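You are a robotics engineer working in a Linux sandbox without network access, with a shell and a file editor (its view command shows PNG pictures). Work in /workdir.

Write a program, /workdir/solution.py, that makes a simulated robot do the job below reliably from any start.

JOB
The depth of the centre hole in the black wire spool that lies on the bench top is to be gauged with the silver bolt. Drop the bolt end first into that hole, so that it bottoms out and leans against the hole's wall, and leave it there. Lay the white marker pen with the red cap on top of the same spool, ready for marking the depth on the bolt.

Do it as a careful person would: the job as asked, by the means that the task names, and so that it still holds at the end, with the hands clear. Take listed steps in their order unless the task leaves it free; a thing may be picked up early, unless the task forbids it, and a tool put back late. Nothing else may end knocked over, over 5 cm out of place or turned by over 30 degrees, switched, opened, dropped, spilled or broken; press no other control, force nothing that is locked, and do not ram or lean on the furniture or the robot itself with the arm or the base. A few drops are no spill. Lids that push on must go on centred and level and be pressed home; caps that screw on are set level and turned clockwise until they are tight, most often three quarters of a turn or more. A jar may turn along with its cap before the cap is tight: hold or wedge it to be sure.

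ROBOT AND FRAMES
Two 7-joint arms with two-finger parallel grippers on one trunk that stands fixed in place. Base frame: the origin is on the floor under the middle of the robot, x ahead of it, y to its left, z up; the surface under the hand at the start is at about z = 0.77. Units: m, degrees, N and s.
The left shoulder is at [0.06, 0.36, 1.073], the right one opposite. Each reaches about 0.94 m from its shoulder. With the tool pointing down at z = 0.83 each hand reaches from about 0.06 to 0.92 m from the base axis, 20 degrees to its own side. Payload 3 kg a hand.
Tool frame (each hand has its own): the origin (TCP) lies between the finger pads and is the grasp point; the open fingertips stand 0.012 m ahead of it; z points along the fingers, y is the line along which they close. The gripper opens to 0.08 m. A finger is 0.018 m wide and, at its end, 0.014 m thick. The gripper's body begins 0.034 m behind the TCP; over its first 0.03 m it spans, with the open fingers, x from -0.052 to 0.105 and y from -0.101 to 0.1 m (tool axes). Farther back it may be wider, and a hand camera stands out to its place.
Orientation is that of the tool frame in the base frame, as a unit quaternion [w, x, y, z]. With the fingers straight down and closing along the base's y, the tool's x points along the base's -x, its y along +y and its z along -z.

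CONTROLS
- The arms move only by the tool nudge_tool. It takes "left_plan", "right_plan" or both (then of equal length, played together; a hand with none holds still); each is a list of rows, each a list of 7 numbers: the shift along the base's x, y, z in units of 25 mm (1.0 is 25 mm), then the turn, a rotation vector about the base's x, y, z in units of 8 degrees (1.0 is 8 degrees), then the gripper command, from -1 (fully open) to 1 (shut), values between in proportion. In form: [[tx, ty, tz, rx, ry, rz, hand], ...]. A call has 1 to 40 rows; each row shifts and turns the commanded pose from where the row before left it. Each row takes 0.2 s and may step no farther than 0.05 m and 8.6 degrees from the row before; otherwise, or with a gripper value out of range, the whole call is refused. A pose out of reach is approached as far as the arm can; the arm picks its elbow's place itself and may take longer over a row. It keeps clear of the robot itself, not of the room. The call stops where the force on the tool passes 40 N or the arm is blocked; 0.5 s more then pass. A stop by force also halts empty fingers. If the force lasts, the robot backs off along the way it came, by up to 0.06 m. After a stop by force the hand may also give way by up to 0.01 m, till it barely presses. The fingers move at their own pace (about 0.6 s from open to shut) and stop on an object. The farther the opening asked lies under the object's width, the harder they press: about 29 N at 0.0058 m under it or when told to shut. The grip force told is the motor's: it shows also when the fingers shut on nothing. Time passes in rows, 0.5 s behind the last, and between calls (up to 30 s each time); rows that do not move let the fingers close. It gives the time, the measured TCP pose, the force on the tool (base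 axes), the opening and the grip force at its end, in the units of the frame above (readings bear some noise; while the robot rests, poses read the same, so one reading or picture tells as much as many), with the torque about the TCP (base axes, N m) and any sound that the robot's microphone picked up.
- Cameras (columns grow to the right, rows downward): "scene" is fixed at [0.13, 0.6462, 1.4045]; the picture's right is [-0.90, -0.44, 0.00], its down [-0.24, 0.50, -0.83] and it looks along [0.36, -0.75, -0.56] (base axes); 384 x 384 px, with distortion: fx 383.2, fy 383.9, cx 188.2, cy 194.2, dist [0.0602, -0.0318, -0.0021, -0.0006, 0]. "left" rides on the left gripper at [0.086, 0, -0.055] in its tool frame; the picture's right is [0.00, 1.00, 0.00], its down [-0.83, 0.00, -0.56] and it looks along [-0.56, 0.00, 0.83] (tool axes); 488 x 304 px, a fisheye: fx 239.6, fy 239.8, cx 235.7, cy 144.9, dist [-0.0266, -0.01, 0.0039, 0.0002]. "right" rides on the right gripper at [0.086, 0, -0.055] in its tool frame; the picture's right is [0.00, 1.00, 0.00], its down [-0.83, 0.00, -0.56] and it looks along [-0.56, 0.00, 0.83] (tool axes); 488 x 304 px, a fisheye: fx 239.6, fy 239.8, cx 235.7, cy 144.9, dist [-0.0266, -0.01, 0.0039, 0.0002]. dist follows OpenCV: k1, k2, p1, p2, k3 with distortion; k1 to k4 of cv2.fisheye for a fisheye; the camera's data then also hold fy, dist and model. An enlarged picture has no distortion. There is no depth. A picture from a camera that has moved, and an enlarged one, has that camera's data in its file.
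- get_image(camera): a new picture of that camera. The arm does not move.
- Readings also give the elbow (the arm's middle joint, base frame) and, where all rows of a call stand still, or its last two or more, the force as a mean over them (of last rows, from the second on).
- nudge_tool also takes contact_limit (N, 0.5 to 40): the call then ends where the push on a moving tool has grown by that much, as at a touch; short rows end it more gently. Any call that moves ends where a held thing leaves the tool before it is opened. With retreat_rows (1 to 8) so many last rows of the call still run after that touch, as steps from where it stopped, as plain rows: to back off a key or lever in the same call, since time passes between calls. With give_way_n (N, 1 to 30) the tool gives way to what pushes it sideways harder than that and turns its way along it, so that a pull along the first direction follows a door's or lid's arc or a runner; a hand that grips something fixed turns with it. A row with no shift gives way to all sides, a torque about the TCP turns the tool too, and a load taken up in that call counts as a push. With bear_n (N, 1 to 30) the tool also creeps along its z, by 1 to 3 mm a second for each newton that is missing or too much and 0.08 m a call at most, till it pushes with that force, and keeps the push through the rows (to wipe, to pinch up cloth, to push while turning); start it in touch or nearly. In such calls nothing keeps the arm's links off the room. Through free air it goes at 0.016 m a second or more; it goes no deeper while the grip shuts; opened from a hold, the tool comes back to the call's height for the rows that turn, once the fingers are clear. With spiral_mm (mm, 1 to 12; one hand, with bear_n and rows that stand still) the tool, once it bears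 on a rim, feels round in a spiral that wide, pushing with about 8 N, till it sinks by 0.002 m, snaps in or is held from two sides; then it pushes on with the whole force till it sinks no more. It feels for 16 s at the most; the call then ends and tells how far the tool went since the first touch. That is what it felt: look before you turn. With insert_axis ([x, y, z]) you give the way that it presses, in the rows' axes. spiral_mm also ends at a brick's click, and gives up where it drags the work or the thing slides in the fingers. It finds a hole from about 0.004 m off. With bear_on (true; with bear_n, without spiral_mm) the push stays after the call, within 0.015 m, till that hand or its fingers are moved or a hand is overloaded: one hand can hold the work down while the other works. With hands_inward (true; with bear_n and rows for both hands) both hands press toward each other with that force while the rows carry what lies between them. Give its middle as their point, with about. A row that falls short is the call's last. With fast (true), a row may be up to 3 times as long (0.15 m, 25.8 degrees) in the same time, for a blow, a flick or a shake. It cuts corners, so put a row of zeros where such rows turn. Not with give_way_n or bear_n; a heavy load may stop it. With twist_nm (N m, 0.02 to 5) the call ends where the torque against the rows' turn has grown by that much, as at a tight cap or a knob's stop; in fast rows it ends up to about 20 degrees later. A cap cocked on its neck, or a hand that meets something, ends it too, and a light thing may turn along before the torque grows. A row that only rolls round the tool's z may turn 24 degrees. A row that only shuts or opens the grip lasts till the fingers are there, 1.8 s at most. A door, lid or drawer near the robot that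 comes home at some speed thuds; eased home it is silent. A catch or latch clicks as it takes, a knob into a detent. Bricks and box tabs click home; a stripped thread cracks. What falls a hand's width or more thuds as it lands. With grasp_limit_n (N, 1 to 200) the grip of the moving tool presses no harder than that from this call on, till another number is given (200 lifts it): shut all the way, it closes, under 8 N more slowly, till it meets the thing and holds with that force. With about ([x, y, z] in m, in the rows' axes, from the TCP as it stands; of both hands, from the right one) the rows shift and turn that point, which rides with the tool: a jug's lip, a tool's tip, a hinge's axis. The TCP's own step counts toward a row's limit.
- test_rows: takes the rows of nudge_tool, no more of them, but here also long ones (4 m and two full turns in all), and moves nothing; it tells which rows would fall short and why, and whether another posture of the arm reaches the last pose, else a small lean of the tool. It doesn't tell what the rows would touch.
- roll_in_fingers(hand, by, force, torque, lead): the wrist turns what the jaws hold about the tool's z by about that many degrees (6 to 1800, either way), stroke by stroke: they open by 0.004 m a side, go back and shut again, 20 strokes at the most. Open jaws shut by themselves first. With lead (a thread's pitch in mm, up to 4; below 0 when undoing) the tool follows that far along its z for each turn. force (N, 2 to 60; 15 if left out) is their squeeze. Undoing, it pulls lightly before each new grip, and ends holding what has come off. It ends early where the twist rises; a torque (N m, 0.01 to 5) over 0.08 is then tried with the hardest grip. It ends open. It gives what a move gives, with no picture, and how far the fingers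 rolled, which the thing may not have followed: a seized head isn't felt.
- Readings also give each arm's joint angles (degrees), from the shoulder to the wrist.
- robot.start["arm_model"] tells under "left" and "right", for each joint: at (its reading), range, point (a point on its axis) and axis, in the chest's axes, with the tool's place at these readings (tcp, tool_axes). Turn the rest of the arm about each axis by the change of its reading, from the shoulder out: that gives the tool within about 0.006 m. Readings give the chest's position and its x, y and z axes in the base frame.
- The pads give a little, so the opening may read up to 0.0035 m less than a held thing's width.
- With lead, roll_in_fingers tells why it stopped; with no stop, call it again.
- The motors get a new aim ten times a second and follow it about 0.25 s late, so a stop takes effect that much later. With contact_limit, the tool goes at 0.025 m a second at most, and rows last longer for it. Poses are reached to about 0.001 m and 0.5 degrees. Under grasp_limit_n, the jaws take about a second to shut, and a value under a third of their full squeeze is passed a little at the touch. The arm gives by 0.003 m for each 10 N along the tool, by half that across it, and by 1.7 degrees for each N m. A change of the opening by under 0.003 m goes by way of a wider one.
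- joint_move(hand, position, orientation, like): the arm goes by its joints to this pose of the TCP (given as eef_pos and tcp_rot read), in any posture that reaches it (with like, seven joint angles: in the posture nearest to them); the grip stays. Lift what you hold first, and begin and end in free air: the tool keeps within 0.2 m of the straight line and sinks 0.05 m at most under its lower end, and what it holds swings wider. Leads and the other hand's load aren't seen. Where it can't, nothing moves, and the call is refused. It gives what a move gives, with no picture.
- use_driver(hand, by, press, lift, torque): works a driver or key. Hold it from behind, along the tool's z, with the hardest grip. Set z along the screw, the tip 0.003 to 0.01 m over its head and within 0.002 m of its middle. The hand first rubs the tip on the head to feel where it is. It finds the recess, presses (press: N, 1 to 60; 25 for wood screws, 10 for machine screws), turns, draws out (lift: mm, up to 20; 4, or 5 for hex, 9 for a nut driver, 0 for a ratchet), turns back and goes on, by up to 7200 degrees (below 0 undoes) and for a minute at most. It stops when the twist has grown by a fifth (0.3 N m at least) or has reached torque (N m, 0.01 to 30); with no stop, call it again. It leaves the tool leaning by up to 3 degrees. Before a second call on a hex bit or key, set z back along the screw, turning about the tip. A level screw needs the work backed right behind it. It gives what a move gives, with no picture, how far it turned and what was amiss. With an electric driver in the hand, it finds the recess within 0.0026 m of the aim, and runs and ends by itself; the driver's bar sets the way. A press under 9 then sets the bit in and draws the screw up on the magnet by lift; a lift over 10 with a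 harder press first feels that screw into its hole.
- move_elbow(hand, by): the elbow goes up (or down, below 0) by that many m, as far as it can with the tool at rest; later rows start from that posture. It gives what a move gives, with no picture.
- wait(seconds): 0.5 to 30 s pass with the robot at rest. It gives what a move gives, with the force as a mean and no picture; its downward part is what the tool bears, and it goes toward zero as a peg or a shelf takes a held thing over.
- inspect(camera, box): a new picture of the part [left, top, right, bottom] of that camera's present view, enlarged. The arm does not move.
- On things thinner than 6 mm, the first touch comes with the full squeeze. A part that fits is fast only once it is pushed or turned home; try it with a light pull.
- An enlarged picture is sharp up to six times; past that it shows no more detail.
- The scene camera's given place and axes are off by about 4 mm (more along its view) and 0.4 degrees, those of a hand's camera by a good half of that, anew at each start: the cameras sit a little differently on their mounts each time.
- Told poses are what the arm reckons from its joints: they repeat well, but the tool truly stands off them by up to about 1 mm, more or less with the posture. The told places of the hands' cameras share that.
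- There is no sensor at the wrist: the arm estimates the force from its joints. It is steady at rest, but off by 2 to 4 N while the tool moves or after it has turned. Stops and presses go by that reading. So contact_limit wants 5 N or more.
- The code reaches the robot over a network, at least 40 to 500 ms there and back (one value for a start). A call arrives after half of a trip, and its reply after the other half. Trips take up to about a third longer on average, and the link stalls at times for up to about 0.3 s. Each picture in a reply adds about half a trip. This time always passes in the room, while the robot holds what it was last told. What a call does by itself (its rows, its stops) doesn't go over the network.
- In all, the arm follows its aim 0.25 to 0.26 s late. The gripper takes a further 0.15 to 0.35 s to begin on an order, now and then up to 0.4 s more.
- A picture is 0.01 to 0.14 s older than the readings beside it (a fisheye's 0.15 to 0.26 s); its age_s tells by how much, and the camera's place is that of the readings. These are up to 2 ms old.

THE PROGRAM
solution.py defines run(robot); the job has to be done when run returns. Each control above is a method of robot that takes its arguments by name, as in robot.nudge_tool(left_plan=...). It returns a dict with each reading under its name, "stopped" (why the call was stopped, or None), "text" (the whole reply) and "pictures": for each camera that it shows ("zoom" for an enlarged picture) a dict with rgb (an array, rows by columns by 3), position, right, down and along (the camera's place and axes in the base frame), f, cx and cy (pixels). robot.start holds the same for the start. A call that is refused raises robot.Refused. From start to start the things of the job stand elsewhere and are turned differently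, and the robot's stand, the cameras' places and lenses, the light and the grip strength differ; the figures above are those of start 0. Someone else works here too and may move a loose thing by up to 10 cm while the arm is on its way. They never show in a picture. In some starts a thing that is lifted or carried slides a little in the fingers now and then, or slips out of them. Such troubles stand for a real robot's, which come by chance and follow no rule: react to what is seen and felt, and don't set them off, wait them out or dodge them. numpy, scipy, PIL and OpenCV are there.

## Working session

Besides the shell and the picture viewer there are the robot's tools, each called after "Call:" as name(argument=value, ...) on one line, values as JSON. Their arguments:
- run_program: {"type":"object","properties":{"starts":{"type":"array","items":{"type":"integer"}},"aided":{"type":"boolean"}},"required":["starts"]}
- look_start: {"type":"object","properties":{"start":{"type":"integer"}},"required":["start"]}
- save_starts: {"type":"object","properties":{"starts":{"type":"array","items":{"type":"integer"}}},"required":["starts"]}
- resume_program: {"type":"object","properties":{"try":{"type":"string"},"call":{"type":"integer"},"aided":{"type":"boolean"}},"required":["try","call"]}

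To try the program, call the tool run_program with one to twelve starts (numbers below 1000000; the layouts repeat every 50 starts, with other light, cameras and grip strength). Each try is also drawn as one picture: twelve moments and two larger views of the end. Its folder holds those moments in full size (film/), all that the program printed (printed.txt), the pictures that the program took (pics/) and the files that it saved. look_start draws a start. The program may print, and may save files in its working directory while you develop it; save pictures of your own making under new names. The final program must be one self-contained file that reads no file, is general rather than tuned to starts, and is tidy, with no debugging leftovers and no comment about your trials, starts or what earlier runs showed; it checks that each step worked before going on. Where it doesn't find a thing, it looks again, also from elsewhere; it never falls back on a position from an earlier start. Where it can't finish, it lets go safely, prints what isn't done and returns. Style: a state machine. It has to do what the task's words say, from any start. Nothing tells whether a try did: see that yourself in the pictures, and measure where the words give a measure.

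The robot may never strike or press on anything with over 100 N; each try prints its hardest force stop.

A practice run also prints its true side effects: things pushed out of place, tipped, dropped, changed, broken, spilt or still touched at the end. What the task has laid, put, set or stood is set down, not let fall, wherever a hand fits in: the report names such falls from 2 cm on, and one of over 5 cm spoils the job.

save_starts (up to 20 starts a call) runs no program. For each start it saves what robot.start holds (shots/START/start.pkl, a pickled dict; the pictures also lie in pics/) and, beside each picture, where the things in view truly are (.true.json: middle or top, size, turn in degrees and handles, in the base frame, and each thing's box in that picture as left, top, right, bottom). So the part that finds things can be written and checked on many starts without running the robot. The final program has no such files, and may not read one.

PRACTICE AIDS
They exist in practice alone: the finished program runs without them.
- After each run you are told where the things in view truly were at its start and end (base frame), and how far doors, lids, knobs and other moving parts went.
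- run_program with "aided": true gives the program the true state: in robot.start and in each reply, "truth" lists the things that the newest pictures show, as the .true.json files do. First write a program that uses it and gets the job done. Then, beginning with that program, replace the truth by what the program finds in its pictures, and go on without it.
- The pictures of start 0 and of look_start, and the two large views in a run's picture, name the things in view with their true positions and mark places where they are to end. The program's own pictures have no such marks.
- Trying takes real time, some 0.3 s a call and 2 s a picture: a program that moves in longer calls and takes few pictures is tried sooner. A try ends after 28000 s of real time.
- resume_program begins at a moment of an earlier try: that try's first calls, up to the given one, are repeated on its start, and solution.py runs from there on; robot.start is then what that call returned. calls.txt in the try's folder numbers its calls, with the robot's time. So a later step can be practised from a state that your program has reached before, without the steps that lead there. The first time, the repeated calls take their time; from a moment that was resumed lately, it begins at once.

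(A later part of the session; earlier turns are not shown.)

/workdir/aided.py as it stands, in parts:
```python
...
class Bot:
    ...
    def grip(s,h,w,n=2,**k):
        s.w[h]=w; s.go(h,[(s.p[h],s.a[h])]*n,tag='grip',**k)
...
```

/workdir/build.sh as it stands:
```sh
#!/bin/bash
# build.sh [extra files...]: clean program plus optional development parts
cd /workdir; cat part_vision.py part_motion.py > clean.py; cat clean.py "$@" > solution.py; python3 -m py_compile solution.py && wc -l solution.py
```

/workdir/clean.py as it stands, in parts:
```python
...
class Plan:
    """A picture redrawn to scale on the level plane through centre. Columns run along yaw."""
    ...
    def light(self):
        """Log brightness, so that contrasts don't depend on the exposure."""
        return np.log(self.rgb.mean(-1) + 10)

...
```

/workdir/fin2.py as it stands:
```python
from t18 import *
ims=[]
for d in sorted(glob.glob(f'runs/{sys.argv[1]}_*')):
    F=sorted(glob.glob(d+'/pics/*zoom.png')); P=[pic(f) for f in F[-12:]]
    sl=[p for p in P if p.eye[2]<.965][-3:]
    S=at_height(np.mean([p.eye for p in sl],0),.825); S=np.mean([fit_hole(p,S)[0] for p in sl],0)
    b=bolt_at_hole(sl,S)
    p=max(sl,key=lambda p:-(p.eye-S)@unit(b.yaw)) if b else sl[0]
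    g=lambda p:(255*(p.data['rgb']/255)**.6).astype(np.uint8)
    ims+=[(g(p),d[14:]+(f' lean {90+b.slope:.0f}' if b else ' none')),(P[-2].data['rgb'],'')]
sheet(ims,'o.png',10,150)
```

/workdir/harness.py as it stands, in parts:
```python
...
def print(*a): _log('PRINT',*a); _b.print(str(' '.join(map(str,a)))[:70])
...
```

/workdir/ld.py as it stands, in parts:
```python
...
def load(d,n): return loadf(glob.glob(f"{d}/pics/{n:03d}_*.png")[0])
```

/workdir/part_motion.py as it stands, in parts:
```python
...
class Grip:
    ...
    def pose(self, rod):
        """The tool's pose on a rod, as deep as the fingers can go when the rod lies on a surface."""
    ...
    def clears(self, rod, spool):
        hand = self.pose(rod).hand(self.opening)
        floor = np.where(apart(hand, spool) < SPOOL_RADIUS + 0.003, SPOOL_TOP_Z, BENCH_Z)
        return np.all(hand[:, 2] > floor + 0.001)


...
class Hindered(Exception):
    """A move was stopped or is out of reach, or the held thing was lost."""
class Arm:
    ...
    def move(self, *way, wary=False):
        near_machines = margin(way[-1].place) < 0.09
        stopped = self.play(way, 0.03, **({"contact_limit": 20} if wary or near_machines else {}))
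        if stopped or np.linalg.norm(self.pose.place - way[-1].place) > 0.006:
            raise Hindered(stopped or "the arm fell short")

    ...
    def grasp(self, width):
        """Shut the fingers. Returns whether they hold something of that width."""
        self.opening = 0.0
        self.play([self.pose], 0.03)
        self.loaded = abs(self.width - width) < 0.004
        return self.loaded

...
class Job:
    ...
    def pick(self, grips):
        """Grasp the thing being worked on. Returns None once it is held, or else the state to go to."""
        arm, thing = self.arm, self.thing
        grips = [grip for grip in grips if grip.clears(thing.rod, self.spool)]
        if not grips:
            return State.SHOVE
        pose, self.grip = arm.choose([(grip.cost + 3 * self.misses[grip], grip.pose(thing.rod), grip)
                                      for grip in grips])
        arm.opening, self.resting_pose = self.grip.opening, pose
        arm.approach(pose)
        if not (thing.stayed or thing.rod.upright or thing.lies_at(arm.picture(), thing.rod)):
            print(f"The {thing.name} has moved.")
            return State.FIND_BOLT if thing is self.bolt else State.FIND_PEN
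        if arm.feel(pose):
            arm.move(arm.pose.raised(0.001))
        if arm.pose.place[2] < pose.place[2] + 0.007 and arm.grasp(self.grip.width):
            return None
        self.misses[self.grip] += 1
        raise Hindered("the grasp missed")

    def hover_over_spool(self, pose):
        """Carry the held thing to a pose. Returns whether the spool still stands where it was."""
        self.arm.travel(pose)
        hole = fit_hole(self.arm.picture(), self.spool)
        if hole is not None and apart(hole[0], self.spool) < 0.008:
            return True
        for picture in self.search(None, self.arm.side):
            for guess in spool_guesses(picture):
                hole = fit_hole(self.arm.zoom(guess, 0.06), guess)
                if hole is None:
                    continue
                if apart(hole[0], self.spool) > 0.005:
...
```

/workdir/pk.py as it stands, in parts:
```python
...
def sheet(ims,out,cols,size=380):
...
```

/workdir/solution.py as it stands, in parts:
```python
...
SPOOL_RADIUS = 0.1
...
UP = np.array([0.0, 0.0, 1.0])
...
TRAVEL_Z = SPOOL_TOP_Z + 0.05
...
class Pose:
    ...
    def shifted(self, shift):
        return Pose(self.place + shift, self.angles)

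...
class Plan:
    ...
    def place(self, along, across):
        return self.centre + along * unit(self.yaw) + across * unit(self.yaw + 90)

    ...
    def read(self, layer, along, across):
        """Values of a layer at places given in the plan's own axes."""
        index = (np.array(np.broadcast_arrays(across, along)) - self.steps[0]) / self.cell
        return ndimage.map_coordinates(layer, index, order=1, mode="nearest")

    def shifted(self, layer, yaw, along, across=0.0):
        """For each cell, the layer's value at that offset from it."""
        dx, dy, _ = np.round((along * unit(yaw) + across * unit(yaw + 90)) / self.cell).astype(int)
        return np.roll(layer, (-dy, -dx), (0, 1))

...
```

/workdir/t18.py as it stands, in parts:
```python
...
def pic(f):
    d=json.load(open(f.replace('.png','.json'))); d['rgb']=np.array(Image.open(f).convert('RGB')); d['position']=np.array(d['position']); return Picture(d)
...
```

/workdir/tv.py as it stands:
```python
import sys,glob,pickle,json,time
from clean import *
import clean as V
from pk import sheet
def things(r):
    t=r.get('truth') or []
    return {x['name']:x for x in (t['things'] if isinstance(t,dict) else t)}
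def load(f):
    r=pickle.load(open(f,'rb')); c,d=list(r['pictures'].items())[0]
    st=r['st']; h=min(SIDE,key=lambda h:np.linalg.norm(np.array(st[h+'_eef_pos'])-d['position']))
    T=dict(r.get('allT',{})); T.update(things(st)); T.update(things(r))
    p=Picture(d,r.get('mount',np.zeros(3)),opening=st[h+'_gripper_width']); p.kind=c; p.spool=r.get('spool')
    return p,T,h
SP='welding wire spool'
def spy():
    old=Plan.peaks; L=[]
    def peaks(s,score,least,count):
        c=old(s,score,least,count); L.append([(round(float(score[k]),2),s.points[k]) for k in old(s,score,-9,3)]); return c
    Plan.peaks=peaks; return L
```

```bash
cd /workdir; head -20 t18.py; cat > t26.py <<'E'
from t18 import *
import json
L={}
for d in glob.glob('shots/*'):
    n=int(d.split('/')[1]); T={}
    for f in glob.glob(d+'/pics/*.true.json'):
        j=json.load(open(f)); j=j['things'] if isinstance(j,dict) else j
        for t in j: T[t['name']]=t
    L.setdefault(n%50,{}).update(T)
ims=[];R=[]
for d in sorted(glob.glob('runs/03[6-9]_*')+glob.glob('runs/040_*'),key=lambda d:int(d.split('start')[1])%50):
    n=int(d.split('start')[1])%50; T=L[n]
    f=[x for x in sorted(glob.glob(d+'/pics/*_left.png'))][1]
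    p=pic(f); pl=Plan(p,np.array([.46,.2,.77]),.3,.002)
    li=np.median(pl.light()[60:240],0); x=.46+pl.steps
    g=li[:-4]-li[4:]; g[x[:-4]>.5]=0; e=x[g.argmax()+2]
    R.append((n,e,T['bolt']['centre'][0]-e,T['marker pen']['centre'][0]-e,T['welding wire spool']['centre'][0]-e,T['marker pen']['yaw']))
    im=pl.rgb.astype(np.uint8).copy(); im[::8,g.argmax()+2]=(255,0,0); ims.append((im,str(n)))
for r in R: print('%2d edge %.3f bolt %.3f pen %.3f spool %.3f penyaw %d'%r)
sheet(ims,'o.png',10,150)
E
python3 t26.py
```

```text
from tv import *
import clean_v1 as O
from PIL import Image
def pic(f):
    d=json.load(open(f.replace('.png','.json'))); d['rgb']=np.array(Image.open(f).convert('RGB')); d['position']=np.array(d['position']); return Picture(d)
if __name__=='__main__':
  S=np.array([.470,-.001,.825])
  for f in sorted(glob.glob('runs/014_start833/pics/*.png')):
    n=int(f.split('/')[-1][:3])
    if not (89<=n<=131 or n>255): continue
    p=pic(f); t=time.time(); h=fit_hole(p,S); t=time.time()-t; o=O.fit_hole(p,S)
    x=''
    if p.eye[2]>1: x=[(round(abs((r.middle-S)@unit(r.yaw+90)),3),r.middle[2].round(3)) for r in rod_guesses(p,pen_likeness,S)]
    if 'zoom' not in f: x=(x,[g.round(3) for g in spool_guesses(p)])
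    print(f[-13:],*[None if q is None else (np.r_[(q[0]-S)[:2],q[1]]*1e3).round(1) for q in(h,o)],round(t,2),str(x).replace('np.float64',''))
 0 edge 0.394 bolt 0.154 pen 0.026 spool 0.086 penyaw 17
 1 edge 0.400 bolt 0.110 pen 0.009 spool 0.080 penyaw 5
 2 edge 0.368 bolt 0.127 pen 0.161 spool 0.162 penyaw 63
 3 edge 0.368 bolt 0.025 pen 0.137 spool 0.162 penyaw 4
 4 edge 0.418 bolt 0.187 pen 0.085 spool 0.085 penyaw 41
 5 edge 0.418 bolt 0.111 pen 0.056 spool 0.102 penyaw 22
 6 edge 0.318 bolt 0.267 pen 0.075 spool 0.086 penyaw 10
 7 edge 0.316 bolt 0.264 pen 0.112 spool 0.094 penyaw -26
 8 edge 0.370 bolt 0.107 pen 0.139 spool 0.160 penyaw -143
 9 edge 0.368 bolt 0.221 pen 0.153 spool 0.082 penyaw 126
10 edge 0.416 bolt 0.056 pen 0.056 spool 0.088 penyaw 173
11 edge 0.456 bolt -0.003 pen -0.040 spool -0.039 penyaw 159
12 edge 0.366 bolt 0.077 pen 0.035 spool 0.164 penyaw 67
13 edge 0.370 bolt 0.083 pen 0.123 spool 0.088 penyaw -171
14 edge 0.314 bolt 0.209 pen 0.121 spool 0.166 penyaw -8
15 edge 0.420 bolt 0.205 pen 0.167 spool 0.160 penyaw 98
16 edge 0.420 bolt 0.088 pen 0.101 spool 0.089 penyaw -160
17 edge 0.372 bolt 0.098 pen 0.053 spool 0.117 penyaw -39
18 edge 0.384 bolt 0.165 pen -0.021 spool 0.096 penyaw -76
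19 edge 0.400 bolt 0.086 pen 0.016 spool 0.080 penyaw 174
20 edge 0.364 bolt 0.212 pen 0.062 spool 0.040 penyaw 18
21 edge 0.368 bolt 0.370 pen 0.047 spool 0.119 penyaw 99
22 edge 0.418 bolt 0.101 pen 0.135 spool 0.162 penyaw -78
23 edge 0.418 bolt 0.100 pen 0.175 spool 0.162 penyaw 92
24 edge 0.370 bolt 0.091 pen 0.046 spool 0.088 penyaw -70
25 edge 0.366 bolt 0.261 pen 0.032 spool 0.079 penyaw -91
26 edge 0.366 bolt 0.214 pen 0.075 spool 0.096 penyaw 20
27 edge 0.316 bolt 0.191 pen 0.053 spool 0.164 penyaw -109
28 edge 0.368 bolt 0.099 pen 0.124 spool 0.162 penyaw -168
29 edge 0.418 bolt 0.321 pen 0.135 spool 0.162 penyaw -44
30 edge 0.366 bolt 0.142 pen 0.083 spool 0.164 penyaw 45
31 edge 0.368 bolt 0.327 pen 0.076 spool 0.162 penyaw 132
32 edge 0.364 bolt 0.149 pen 0.160 spool 0.098 penyaw -72
33 edge 0.370 bolt 0.057 pen 0.102 spool 0.100 penyaw -140
34 edge 0.366 bolt 0.025 pen 0.121 spool 0.084 penyaw 69
35 edge 0.368 bolt 0.272 pen 0.113 spool 0.162 penyaw -125
36 edge 0.418 bolt 0.241 pen 0.128 spool 0.162 penyaw -91
37 edge 0.320 bolt 0.216 pen 0.048 spool 0.089 penyaw 70
38 edge 0.416 bolt 0.212 pen 0.109 spool 0.091 penyaw -102
39 edge 0.420 bolt -0.006 pen 0.056 spool -0.011 penyaw -126
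40 edge 0.366 bolt 0.133 pen 0.128 spool 0.101 penyaw 164
41 edge 0.368 bolt 0.118 pen 0.106 spool 0.162 penyaw 164
42 edge 0.364 bolt 0.232 pen 0.137 spool 0.166 penyaw 110
43 edge 0.372 bolt 0.182 pen 0.047 spool 0.158 penyaw -161
44 edge 0.368 bolt 0.201 pen 0.122 spool 0.162 penyaw -6
45 edge 0.420 bolt 0.074 pen 0.073 spool 0.102 penyaw 129
46 edge 0.370 bolt 0.191 pen 0.097 spool 0.087 penyaw -123
47 edge 0.286 bolt 0.153 pen 0.122 spool 0.119 penyaw -8
48 edge 0.370 bolt 0.033 pen 0.055 spool 0.160 penyaw 178
49 edge 0.316 bolt 0.056 pen 0.059 spool 0.100 penyaw 173
```

View /workdir/o.png

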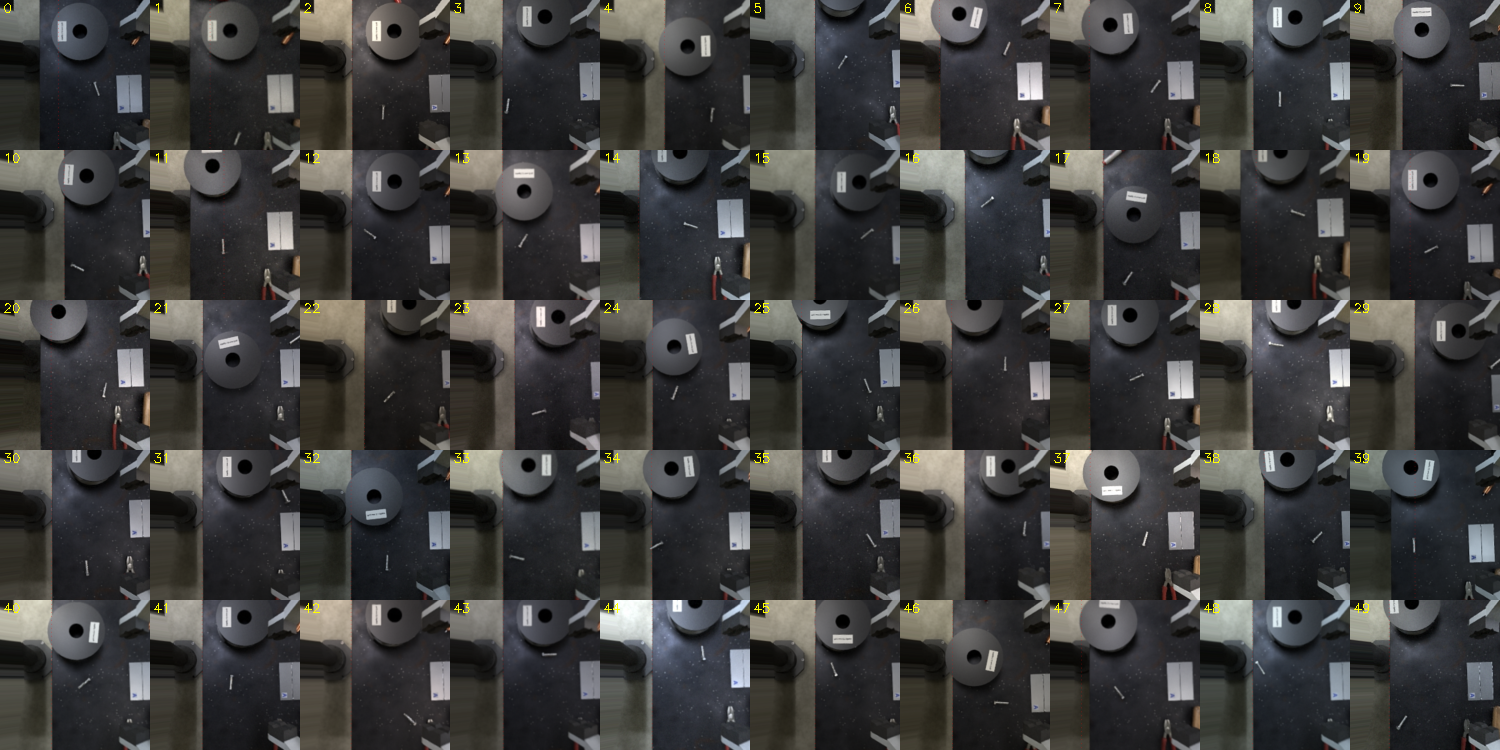

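```bash
cd /workdir; cat subs.py; python3 - <<'E'
s=open('part_motion.py').read()
old='''        if arm.pose.place[2] < pose.place[2] + 0.007 and arm.grasp(self.grip.width):
            return None
        self.misses[self.grip] += 1
        raise Hindered("the grasp missed")
'''
new='''        if arm.pose.place[2] < pose.place[2] + 0.007 and arm.grasp(self.grip.width):
            self.leave_front_edge()
            return None
        self.misses[self.grip] += 1
        raise Hindered("the grasp missed")

    def leave_front_edge(self):
        """Lift the held thing at a slant, in over the bench, if it lies near the front and the way is free."""
        arm, rod = self.arm, self.thing.rod
        ahead, aside, _ = self.spool - rod.middle
        if ahead < 0.01 or abs(aside) < SPOOL_RADIUS + self.thing.length / 2 + 0.01:
            return
        shifts = np.linspace(0.012 * UP, [min(ahead, 0.1), 0, TRAVEL_Z - arm.pose.place[2]], 20)
        if all(self.grip.clears(replace(rod, middle=rod.middle + shift), self.spool) for shift in shifts):
            arm.move(arm.pose.shifted(shifts[0]), arm.pose.shifted(shifts[-1]))
'''
assert s.count(old)==1
open('part_motion.py','w').write(s.replace(old,new))
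E
./build.sh; md5sum solution.py
sed -e "s/^    F=sorted/    if '22703' in d: continue\n    F=sorted/" -e "s/glob.glob(f'runs\/{sys.argv\[1\]}_\*')/sum((glob.glob(f'runs\/{a}_*') for a in sys.argv[1:]),[])/" fin2.py > fin3.py; python3 fin3.py 038 039 040
```

```text
def sub(path, pairs):
    s=open(path).read()
    for a,b,*n in pairs:
        assert s.count(a)==(n[0] if n else 1),(a,s.count(a))
        s=s.replace(a,b)
    open(path,'w').write(s)
def between(path,a,b):
    s=open(path).read(); i=s.index(a); return s[i:s.index(b,i)]
1121 solution.py
88cddb815cae5b8c47770ab9615ca84f  solution.py
```

View /workdir/o.png

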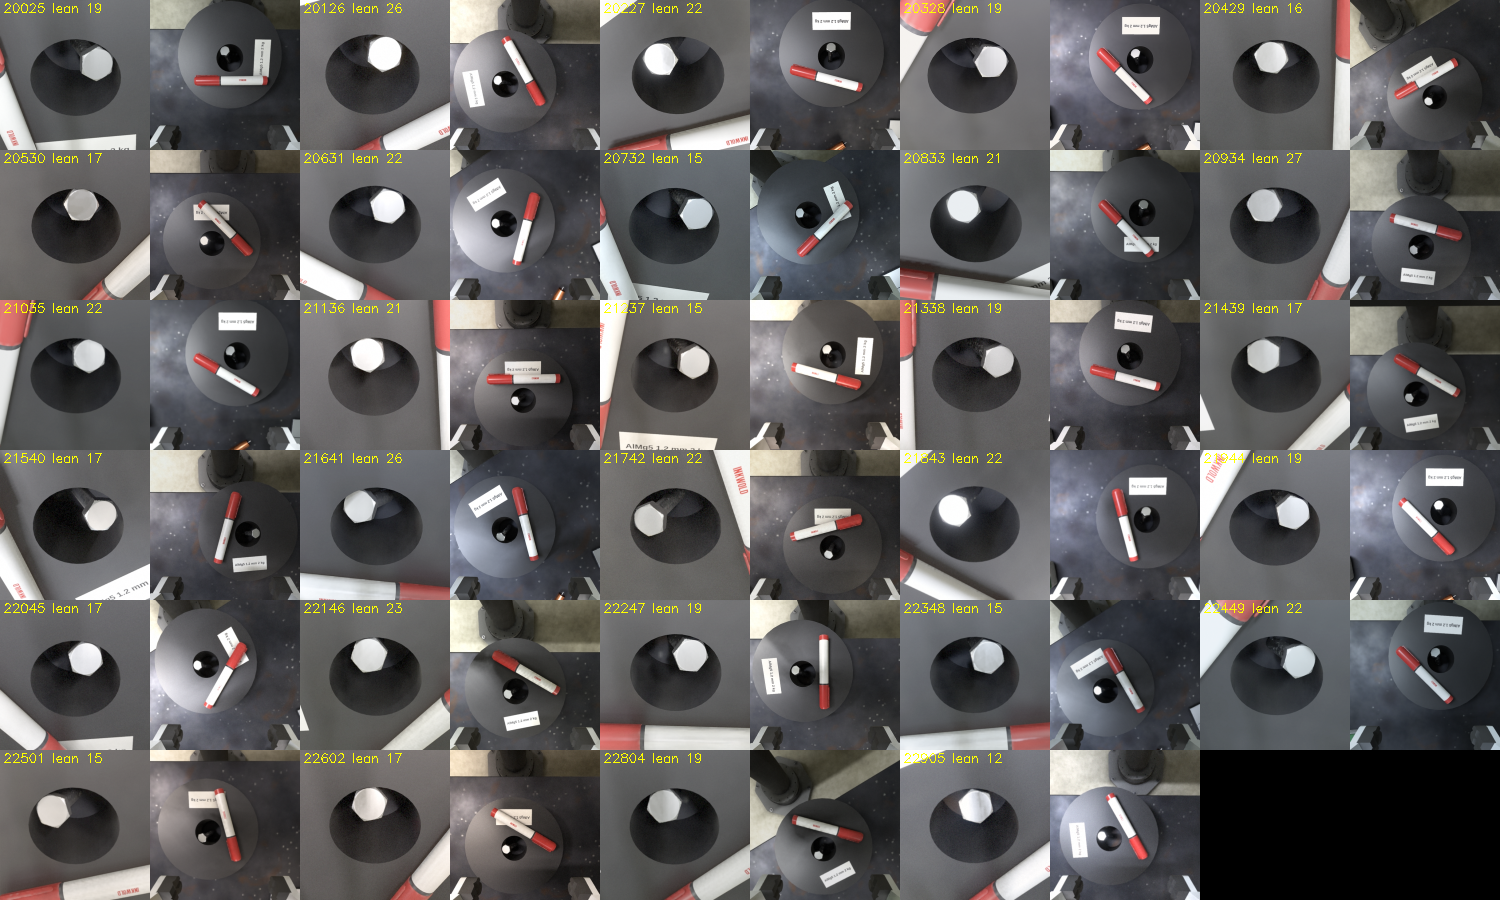

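Call:
run_program(starts=[22703,23003,23134,23248,23310,23433,23549,23612,23725,23803,23934,24048])

```text
start 22703: the program ran to its end; ended at 203 s after 99 calls; force stops 0; side effects: none; picture: runs/041_start22703/film.png
truly, at the start (base frame, m): bolt middle [0.393, 0.323, 0.779], turned -83.0 degrees; welding wire spool middle [0.53, 0.0, 0.797], turned -90.0 degrees; marker pen middle [0.505, -0.258, 0.779], turned 4.0 degrees; abrasive sponge middle [0.665, -0.27, 0.786]; torch trigger middle [0.757, -0.183, 0.788], slid to -0.0 (shut 0.0, open 0.005); welding torch middle [0.761, -0.151, 0.788], turned -145.0 degrees; aluminium test plate middle [0.73, 0.225, 0.773], turned -92.0 degrees; gas nozzle middle [0.75, 0.012, 0.788], turned -145.0 degrees; front push clamp lever middle [0.977, 0.093, 0.969], turned to -0.0 degrees (shut 0.0, open 72.0); wire brush middle [0.775, 0.45, 0.79], turned -86.0 degrees; pliers middle [0.672, 0.459, 0.778], turned -94.0 degrees; front push clamp link middle [0.989, 0.093, 0.938], turned to -0.0 degrees (shut 0.0, open 36.0); rusty steel flat bar middle [0.85, 0.315, 0.772], turned -90.0 degrees
truly, at the end (base frame, m): bolt middle [0.528, -0.005, 0.799], turned 56.0 degrees; welding wire spool middle [0.53, 0.0, 0.797], turned -90.0 degrees; marker pen middle [0.568, -0.024, 0.834], turned 60.0 degrees; pliers middle [0.672, 0.459, 0.778], turned -94.0 degrees
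truly, parts that move: torch trigger slides from 0 (shut) to 5 (open) mm: -0 at the start, -0 to -0 on the way, -0 at the end; front push clamp lever turns from 0 (shut) to 72 (open) degrees: -0 at the start, -0 to -0 on the way, -0 at the end; front push clamp link turns from 0 (shut) to 36 (open) degrees: -0 at the start, -0 to -0 on the way, -0 at the end; arc switch turns from 0 (shut) to 60 (open) degrees: 0 at the start, 0 to 0 on the way, 0 at the end
Done: the bolt leans in the hole and the pen lies on the spool.

start 23003: the program ran to its end; ended at 214 s after 99 calls; force stops 0; side effects: none; picture: runs/041_start23003/film.png
truly, at the start (base frame, m): bolt middle [0.393, 0.323, 0.779], turned -83.0 degrees; welding wire spool middle [0.53, 0.0, 0.797], turned -90.0 degrees; marker pen middle [0.505, -0.258, 0.779], turned 4.0 degrees; abrasive sponge middle [0.665, -0.27, 0.786]; torch trigger middle [0.757, -0.183, 0.788], slid to -0.0 (shut 0.0, open 0.005); welding torch middle [0.761, -0.151, 0.788], turned -145.0 degrees; gas nozzle middle [0.75, 0.012, 0.788], turned -145.0 degrees; aluminium test plate middle [0.73, 0.225, 0.773], turned -92.0 degrees; wire brush middle [0.775, 0.45, 0.79], turned -86.0 degrees; pliers middle [0.672, 0.459, 0.778], turned -94.0 degrees; front push clamp lever middle [0.977, 0.093, 0.969], turned to -0.0 degrees (shut 0.0, open 72.0); rusty steel flat bar middle [0.85, 0.315, 0.772], turned -90.0 degrees
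truly, at the end (base frame, m): bolt middle [0.528, -0.004, 0.799], turned 64.0 degrees; welding wire spool middle [0.53, 0.0, 0.797], turned -90.0 degrees; marker pen middle [0.568, -0.024, 0.834], turned 60.0 degrees; pliers middle [0.672, 0.459, 0.778], turned -94.0 degrees
truly, parts that move: torch trigger slides from 0 (shut) to 5 (open) mm: -0 at the start, -0 to -0 on the way, -0 at the end; front push clamp lever turns from 0 (shut) to 72 (open) degrees: -0 at the start, -0 to -0 on the way, -0 at the end; front push clamp link turns from 0 (shut) to 36 (open) degrees: -0 at the start, -0 to -0 on the way, -0 at the end; arc switch turns from 0 (shut) to 60 (open) degrees: 0 at the start, 0 to 0 on the way, 0 at the end
Done: the bolt leans in the hole and the pen lies on the spool.

start 23134: the program ran to its end; ended at 253 s after 117 calls; force stops 0; side effects: none; picture: runs/041_start23134/film.png
truly, at the start (base frame, m): bolt middle [0.391, 0.283, 0.779], turned 150.0 degrees; welding wire spool middle [0.45, 0.007, 0.797], turned 83.0 degrees; marker pen middle [0.487, -0.225, 0.779], turned 69.0 degrees; abrasive sponge middle [0.665, -0.27, 0.786]; torch trigger middle [0.757, -0.183, 0.788], slid to -0.0 (shut 0.0, open 0.005); welding torch middle [0.761, -0.151, 0.788], turned -145.0 degrees; aluminium test plate middle [0.73, 0.225, 0.773], turned -92.0 degrees
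truly, at the end (base frame, m): bolt middle [0.447, 0.015, 0.798], turned -61.0 degrees; welding wire spool middle [0.45, 0.007, 0.797], turned 83.0 degrees; marker pen middle [0.492, -0.006, 0.834], turned 75.0 degrees; pliers middle [0.672, 0.459, 0.778], turned -94.0 degrees
truly, parts that move: torch trigger slides from 0 (shut) to 5 (open) mm: -0 at the start, -0 to -0 on the way, -0 at the end
Done: the bolt leans in the hole and the pen lies on the spool.

start 23248: the program ran to its end; ended at 272 s after 119 calls; force stops 0; side effects: none; picture: runs/041_start23248/film.png
truly, at the start (base frame, m): bolt middle [0.403, 0.172, 0.779], turned 57.0 degrees; welding wire spool middle [0.53, 0.0, 0.797], turned -90.0 degrees; marker pen middle [0.425, -0.292, 0.779], turned 178.0 degrees; abrasive sponge middle [0.665, -0.27, 0.786]; torch trigger middle [0.757, -0.183, 0.788], slid to -0.0 (shut 0.0, open 0.005); welding torch middle [0.761, -0.151, 0.788], turned -145.0 degrees; aluminium test plate middle [0.73, 0.225, 0.773], turned -92.0 degrees; gas nozzle middle [0.75, 0.012, 0.788], turned -145.0 degrees
truly, at the end (base frame, m): bolt middle [0.524, -0.001, 0.799], turned 41.0 degrees; welding wire spool middle [0.53, 0.0, 0.797], turned -90.0 degrees; marker pen middle [0.552, -0.035, 0.834], turned -150.0 degrees; pliers middle [0.672, 0.459, 0.778], turned -94.0 degrees
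truly, parts that move: torch trigger slides from 0 (shut) to 5 (open) mm: -0 at the start, -0 to -0 on the way, -0 at the end; front push clamp lever turns from 0 (shut) to 72 (open) degrees: -0 at the start, -0 to -0 on the way, -0 at the end
Done: the bolt leans in the hole and the pen lies on the spool.

start 23310: the program ran to its end; ended at 224 s after 118 calls; force stops 0; side effects: none; picture: runs/041_start23310/film.png
truly, at the start (base frame, m): bolt middle [0.472, 0.368, 0.779], turned 27.0 degrees; welding wire spool middle [0.504, 0.034, 0.797], turned -86.0 degrees; marker pen middle [0.472, -0.232, 0.779], turned 173.0 degrees; gas nozzle middle [0.8, -0.038, 0.788], turned -145.0 degrees; abrasive sponge middle [0.715, -0.32, 0.786]; torch trigger middle [0.807, -0.233, 0.788], slid to -0.0 (shut 0.0, open 0.005); welding torch middle [0.811, -0.201, 0.788], turned -145.0 degrees; aluminium test plate middle [0.78, 0.175, 0.773], turned -92.0 degrees; pliers middle [0.722, 0.41, 0.778], turned -94.0 degrees; wire brush middle [0.825, 0.4, 0.79], turned -86.0 degrees
truly, at the end (base frame, m): bolt middle [0.502, 0.03, 0.799], turned 62.0 degrees; welding wire spool middle [0.504, 0.034, 0.797], turned -86.0 degrees; marker pen middle [0.506, 0.079, 0.834], turned -180.0 degrees
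truly, parts that move: torch trigger slides from 0 (shut) to 5 (open) mm: -0 at the start, -0 to -0 on the way, -0 at the end; arc switch turns from 0 (shut) to 60 (open) degrees: 0 at the start, 0 to 0 on the way, 0 at the end; work lamp switch turns from 0 (shut) to 60 (open) degrees: 60 at the start, 60 to 60 on the way, 60 at the end
The bolt has moved.
Done: the bolt leans in the hole and the pen lies on the spool.

start 23433: the program ran to its end; ended at 210 s after 98 calls; force stops 0; side effects: none; picture: runs/041_start23433/film.png
truly, at the start (base frame, m): bolt middle [0.427, 0.328, 0.779], turned 14.0 degrees; welding wire spool middle [0.47, -0.001, 0.797], turned 90.0 degrees; marker pen middle [0.472, -0.242, 0.779], turned -140.0 degrees; pliers middle [0.672, 0.459, 0.778], turned -94.0 degrees; abrasive sponge middle [0.665, -0.27, 0.786]; aluminium test plate middle [0.73, 0.225, 0.773], turned -92.0 degrees; wire brush middle [0.775, 0.45, 0.79], turned -86.0 degrees; torch trigger middle [0.757, -0.183, 0.788], slid to -0.0 (shut 0.0, open 0.005); welding torch middle [0.761, -0.151, 0.788], turned -145.0 degrees; gas nozzle middle [0.75, 0.012, 0.788], turned -145.0 degrees; rusty steel flat bar middle [0.85, 0.315, 0.772], turned -90.0 degrees; arc switch middle [0.738, 0.635, 0.832], turned to 0.0 degrees (shut 0.0, open 60.0)
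truly, at the end (base frame, m): bolt middle [0.471, -0.007, 0.799], turned 72.0 degrees; welding wire spool middle [0.47, -0.001, 0.797], turned 90.0 degrees; marker pen middle [0.439, 0.031, 0.834], turned -135.0 degrees; pliers middle [0.672, 0.459, 0.778], turned -94.0 degrees
truly, parts that move: torch trigger slides from 0 (shut) to 5 (open) mm: -0 at the start, -0 to -0 on the way, -0 at the end; arc switch turns from 0 (shut) to 60 (open) degrees: 0 at the start, 0 to 0 on the way, 0 at the end
Done: the bolt leans in the hole and the pen lies on the spool.

start 23549: the program ran to its end; ended at 198 s after 99 calls; force stops 0; side effects: none; picture: runs/041_start23549/film.png
truly, at the start (base frame, m): bolt middle [0.372, 0.386, 0.779], turned -58.0 degrees; welding wire spool middle [0.416, -0.05, 0.797], turned -94.0 degrees; marker pen middle [0.375, -0.245, 0.779], turned 173.0 degrees; abrasive sponge middle [0.615, -0.27, 0.786]; torch trigger middle [0.707, -0.183, 0.788], slid to -0.0 (shut 0.0, open 0.005); welding torch middle [0.711, -0.151, 0.788], turned -145.0 degrees; aluminium test plate middle [0.68, 0.225, 0.773], turned -92.0 degrees; wire brush middle [0.725, 0.45, 0.79], turned -86.0 degrees; pliers middle [0.622, 0.459, 0.778], turned -94.0 degrees; rusty steel flat bar middle [0.8, 0.315, 0.772], turned -90.0 degrees; gas nozzle middle [0.7, 0.012, 0.788], turned -145.0 degrees; front push clamp lever middle [0.927, 0.093, 0.969], turned to -0.0 degrees (shut 0.0, open 72.0)
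truly, at the end (base frame, m): bolt middle [0.414, -0.057, 0.799], turned 44.0 degrees; welding wire spool middle [0.416, -0.05, 0.797], turned -94.0 degrees; marker pen middle [0.417, -0.006, 0.834], turned -180.0 degrees; pliers middle [0.622, 0.459, 0.778], turned -94.0 degrees; abrasive sponge middle [0.615, -0.27, 0.786]; arc switch middle [0.688, 0.635, 0.832], turned to 0.0 degrees (shut 0.0, open 60.0)
truly, parts that move: torch trigger slides from 0 (shut) to 5 (open) mm: -0 at the start, -0 to -0 on the way, -0 at the end; front push clamp lever turns from 0 (shut) to 72 (open) degrees: -0 at the start, -0 to -0 on the way, -0 at the end; arc switch turns from 0 (shut) to 60 (open) degrees: 0 at the start, 0 to 0 on the way, 0 at the end; work lamp switch turns from 0 (shut) to 60 (open) degrees: 60 at the start, 60 to 60 on the way, 60 at the end
Done: the bolt leans in the hole and the pen lies on the spool.

start 23612: the program ran to its end; ended at 202 s after 99 calls; force stops 0; side effects: none; picture: runs/041_start23612/film.png
truly, at the start (base frame, m): bolt middle [0.443, 0.234, 0.779], turned -145.0 degrees; welding wire spool middle [0.53, 0.05, 0.797], turned -90.0 degrees; marker pen middle [0.401, -0.174, 0.779], turned 67.0 degrees; abrasive sponge middle [0.665, -0.22, 0.786]; torch trigger middle [0.757, -0.133, 0.788], slid to -0.0 (shut 0.0, open 0.005); welding torch middle [0.761, -0.101, 0.788], turned -145.0 degrees; aluminium test plate middle [0.73, 0.275, 0.773], turned -92.0 degrees; pliers middle [0.672, 0.51, 0.778], turned -94.0 degrees; wire brush middle [0.775, 0.5, 0.79], turned -86.0 degrees; rusty steel flat bar middle [0.85, 0.365, 0.772], turned -90.0 degrees
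truly, at the end (base frame, m): bolt middle [0.525, 0.047, 0.799], turned 60.0 degrees; welding wire spool middle [0.53, 0.05, 0.797], turned -90.0 degrees; marker pen middle [0.566, 0.027, 0.834], turned 60.0 degrees; pliers middle [0.672, 0.51, 0.778], turned -94.0 degrees
truly, parts that move: torch trigger slides from 0 (shut) to 5 (open) mm: -0 at the start, -0 to -0 on the way, -0 at the end; front push clamp lever turns from 0 (shut) to 72 (open) degrees: -0 at the start, -0 to -0 on the way, -0 at the end; front push clamp link turns from 0 (shut) to 36 (open) degrees: -0 at the start, -0 to -0 on the way, -0 at the end
Done: the bolt leans in the hole and the pen lies on the spool.

start 23725: the program ran to its end; ended at 223 s after 98 calls; force stops 0; side effects: none; picture: runs/041_start23725/film.png
truly, at the start (base frame, m): bolt middle [0.627, 0.245, 0.779], turned -112.0 degrees; welding wire spool middle [0.445, -0.066, 0.797], turned 179.0 degrees; marker pen middle [0.398, -0.28, 0.779], turned -91.0 degrees; abrasive sponge middle [0.665, -0.32, 0.786]; aluminium test plate middle [0.73, 0.175, 0.773], turned -92.0 degrees; front push clamp lever middle [0.977, 0.043, 0.969], turned to -0.0 degrees (shut 0.0, open 72.0); front push clamp link middle [0.989, 0.043, 0.938], turned to -0.0 degrees (shut 0.0, open 36.0); gas nozzle middle [0.75, -0.038, 0.788], turned -145.0 degrees; rusty steel flat bar middle [0.85, 0.265, 0.772], turned -90.0 degrees; wire brush middle [0.775, 0.4, 0.79], turned -86.0 degrees; torch trigger middle [0.757, -0.233, 0.788], slid to -0.0 (shut 0.0, open 0.005); welding torch middle [0.761, -0.201, 0.788], turned -145.0 degrees; pliers middle [0.672, 0.41, 0.778], turned -94.0 degrees
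truly, at the end (base frame, m): bolt middle [0.443, -0.07, 0.799], turned 51.0 degrees; welding wire spool middle [0.445, -0.066, 0.797], turned 179.0 degrees; marker pen middle [0.487, -0.064, 0.834], turned -90.0 degrees; pliers middle [0.672, 0.41, 0.778], turned -94.0 degrees; abrasive sponge middle [0.665, -0.32, 0.786]
truly, parts that move: front push clamp lever turns from 0 (shut) to 72 (open) degrees: -0 at the start, -0 to -0 on the way, -0 at the end; front push clamp link turns from 0 (shut) to 36 (open) degrees: -0 at the start, -0 to -0 on the way, -0 at the end; torch trigger slides from 0 (shut) to 5 (open) mm: -0 at the start, -0 to -0 on the way, -0 at the end; arc switch turns from 0 (shut) to 60 (open) degrees: 0 at the start, 0 to 0 on the way, 0 at the end; work lamp switch turns from 0 (shut) to 60 (open) degrees: 60 at the start, 60 to 60 on the way, 60 at the end
Done: the bolt leans in the hole and the pen lies on the spool.

start 23803: the program ran to its end; ended at 250 s after 118 calls; force stops 0; side effects: none; picture: runs/041_start23803/film.png
truly, at the start (base frame, m): bolt middle [0.393, 0.323, 0.779], turned -83.0 degrees; welding wire spool middle [0.53, 0.0, 0.797], turned -90.0 degrees; marker pen middle [0.505, -0.258, 0.779], turned 4.0 degrees; abrasive sponge middle [0.665, -0.27, 0.786]; torch trigger middle [0.757, -0.183, 0.788], slid to -0.0 (shut 0.0, open 0.005); welding torch middle [0.761, -0.151, 0.788], turned -145.0 degrees; aluminium test plate middle [0.73, 0.225, 0.773], turned -92.0 degrees; gas nozzle middle [0.75, 0.012, 0.788], turned -145.0 degrees; pliers middle [0.672, 0.459, 0.778], turned -94.0 degrees; wire brush middle [0.775, 0.45, 0.79], turned -86.0 degrees
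truly, at the end (base frame, m): bolt middle [0.525, 0.008, 0.799], turned -32.0 degrees; welding wire spool middle [0.53, 0.0, 0.797], turned -90.0 degrees; marker pen middle [0.529, -0.044, 0.834], turned 0.0 degrees; pliers middle [0.672, 0.459, 0.778], turned -94.0 degrees
truly, parts that move: torch trigger slides from 0 (shut) to 5 (open) mm: -0 at the start, -0 to -0 on the way, -0 at the end; arc switch turns from 0 (shut) to 60 (open) degrees: 0 at the start, 0 to 0 on the way, 0 at the end
Done: the bolt leans in the hole and the pen lies on the spool.

start 23934: the program ran to its end; ended at 265 s after 132 calls; force stops 0; side effects: none; picture: runs/041_start23934/film.png
truly, at the start (base frame, m): bolt middle [0.391, 0.283, 0.779], turned 150.0 degrees; welding wire spool middle [0.45, 0.007, 0.797], turned 83.0 degrees; marker pen middle [0.487, -0.225, 0.779], turned 69.0 degrees; abrasive sponge middle [0.665, -0.27, 0.786]; aluminium test plate middle [0.73, 0.225, 0.773], turned -92.0 degrees; torch trigger middle [0.757, -0.183, 0.788], slid to -0.0 (shut 0.0, open 0.005); welding torch middle [0.761, -0.151, 0.788], turned -145.0 degrees; pliers middle [0.672, 0.459, 0.778], turned -94.0 degrees
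truly, at the end (base frame, m): bolt middle [0.452, 0.016, 0.798], turned -102.0 degrees; welding wire spool middle [0.45, 0.007, 0.797], turned 83.0 degrees; marker pen middle [0.492, -0.006, 0.835], turned 75.0 degrees; pliers middle [0.672, 0.459, 0.778], turned -94.0 degrees
truly, parts that move: torch trigger slides from 0 (shut) to 5 (open) mm: -0 at the start, -0 to -0 on the way, -0 at the end
The pen has moved.
Done: the bolt leans in the hole and the pen lies on the spool.

start 24048: the program ran to its end; ended at 235 s after 119 calls; force stops 0; side effects: none; picture: runs/041_start24048/film.png
truly, at the start (base frame, m): bolt middle [0.403, 0.172, 0.779], turned 57.0 degrees; welding wire spool middle [0.53, 0.0, 0.797], turned -90.0 degrees; marker pen middle [0.425, -0.292, 0.779], turned 178.0 degrees; abrasive sponge middle [0.665, -0.27, 0.786]; aluminium test plate middle [0.73, 0.225, 0.773], turned -92.0 degrees; torch trigger middle [0.757, -0.183, 0.788], slid to -0.0 (shut 0.0, open 0.005); gas nozzle middle [0.75, 0.012, 0.788], turned -145.0 degrees; welding torch middle [0.761, -0.151, 0.788], turned -145.0 degrees; wire brush middle [0.775, 0.45, 0.79], turned -86.0 degrees; pliers middle [0.672, 0.459, 0.778], turned -94.0 degrees; rusty steel flat bar middle [0.85, 0.315, 0.772], turned -90.0 degrees; front push clamp lever middle [0.977, 0.093, 0.969], turned to -0.0 degrees (shut 0.0, open 72.0)
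truly, at the end (base frame, m): bolt middle [0.527, -0.004, 0.799], turned 52.0 degrees; welding wire spool middle [0.53, 0.0, 0.797], turned -90.0 degrees; marker pen middle [0.53, 0.046, 0.834], turned -180.0 degrees; pliers middle [0.672, 0.459, 0.778], turned -94.0 degrees
truly, parts that move: torch trigger slides from 0 (shut) to 5 (open) mm: -0 at the start, -0 to -0 on the way, -0 at the end; front push clamp lever turns from 0 (shut) to 72 (open) degrees: -0 at the start, -0 to -0 on the way, -0 at the end; front push clamp link turns from 0 (shut) to 36 (open) degrees: -0 at the start, -0 to -0 on the way, -0 at the end
Done: the bolt leans in the hole and the pen lies on the spool.
```

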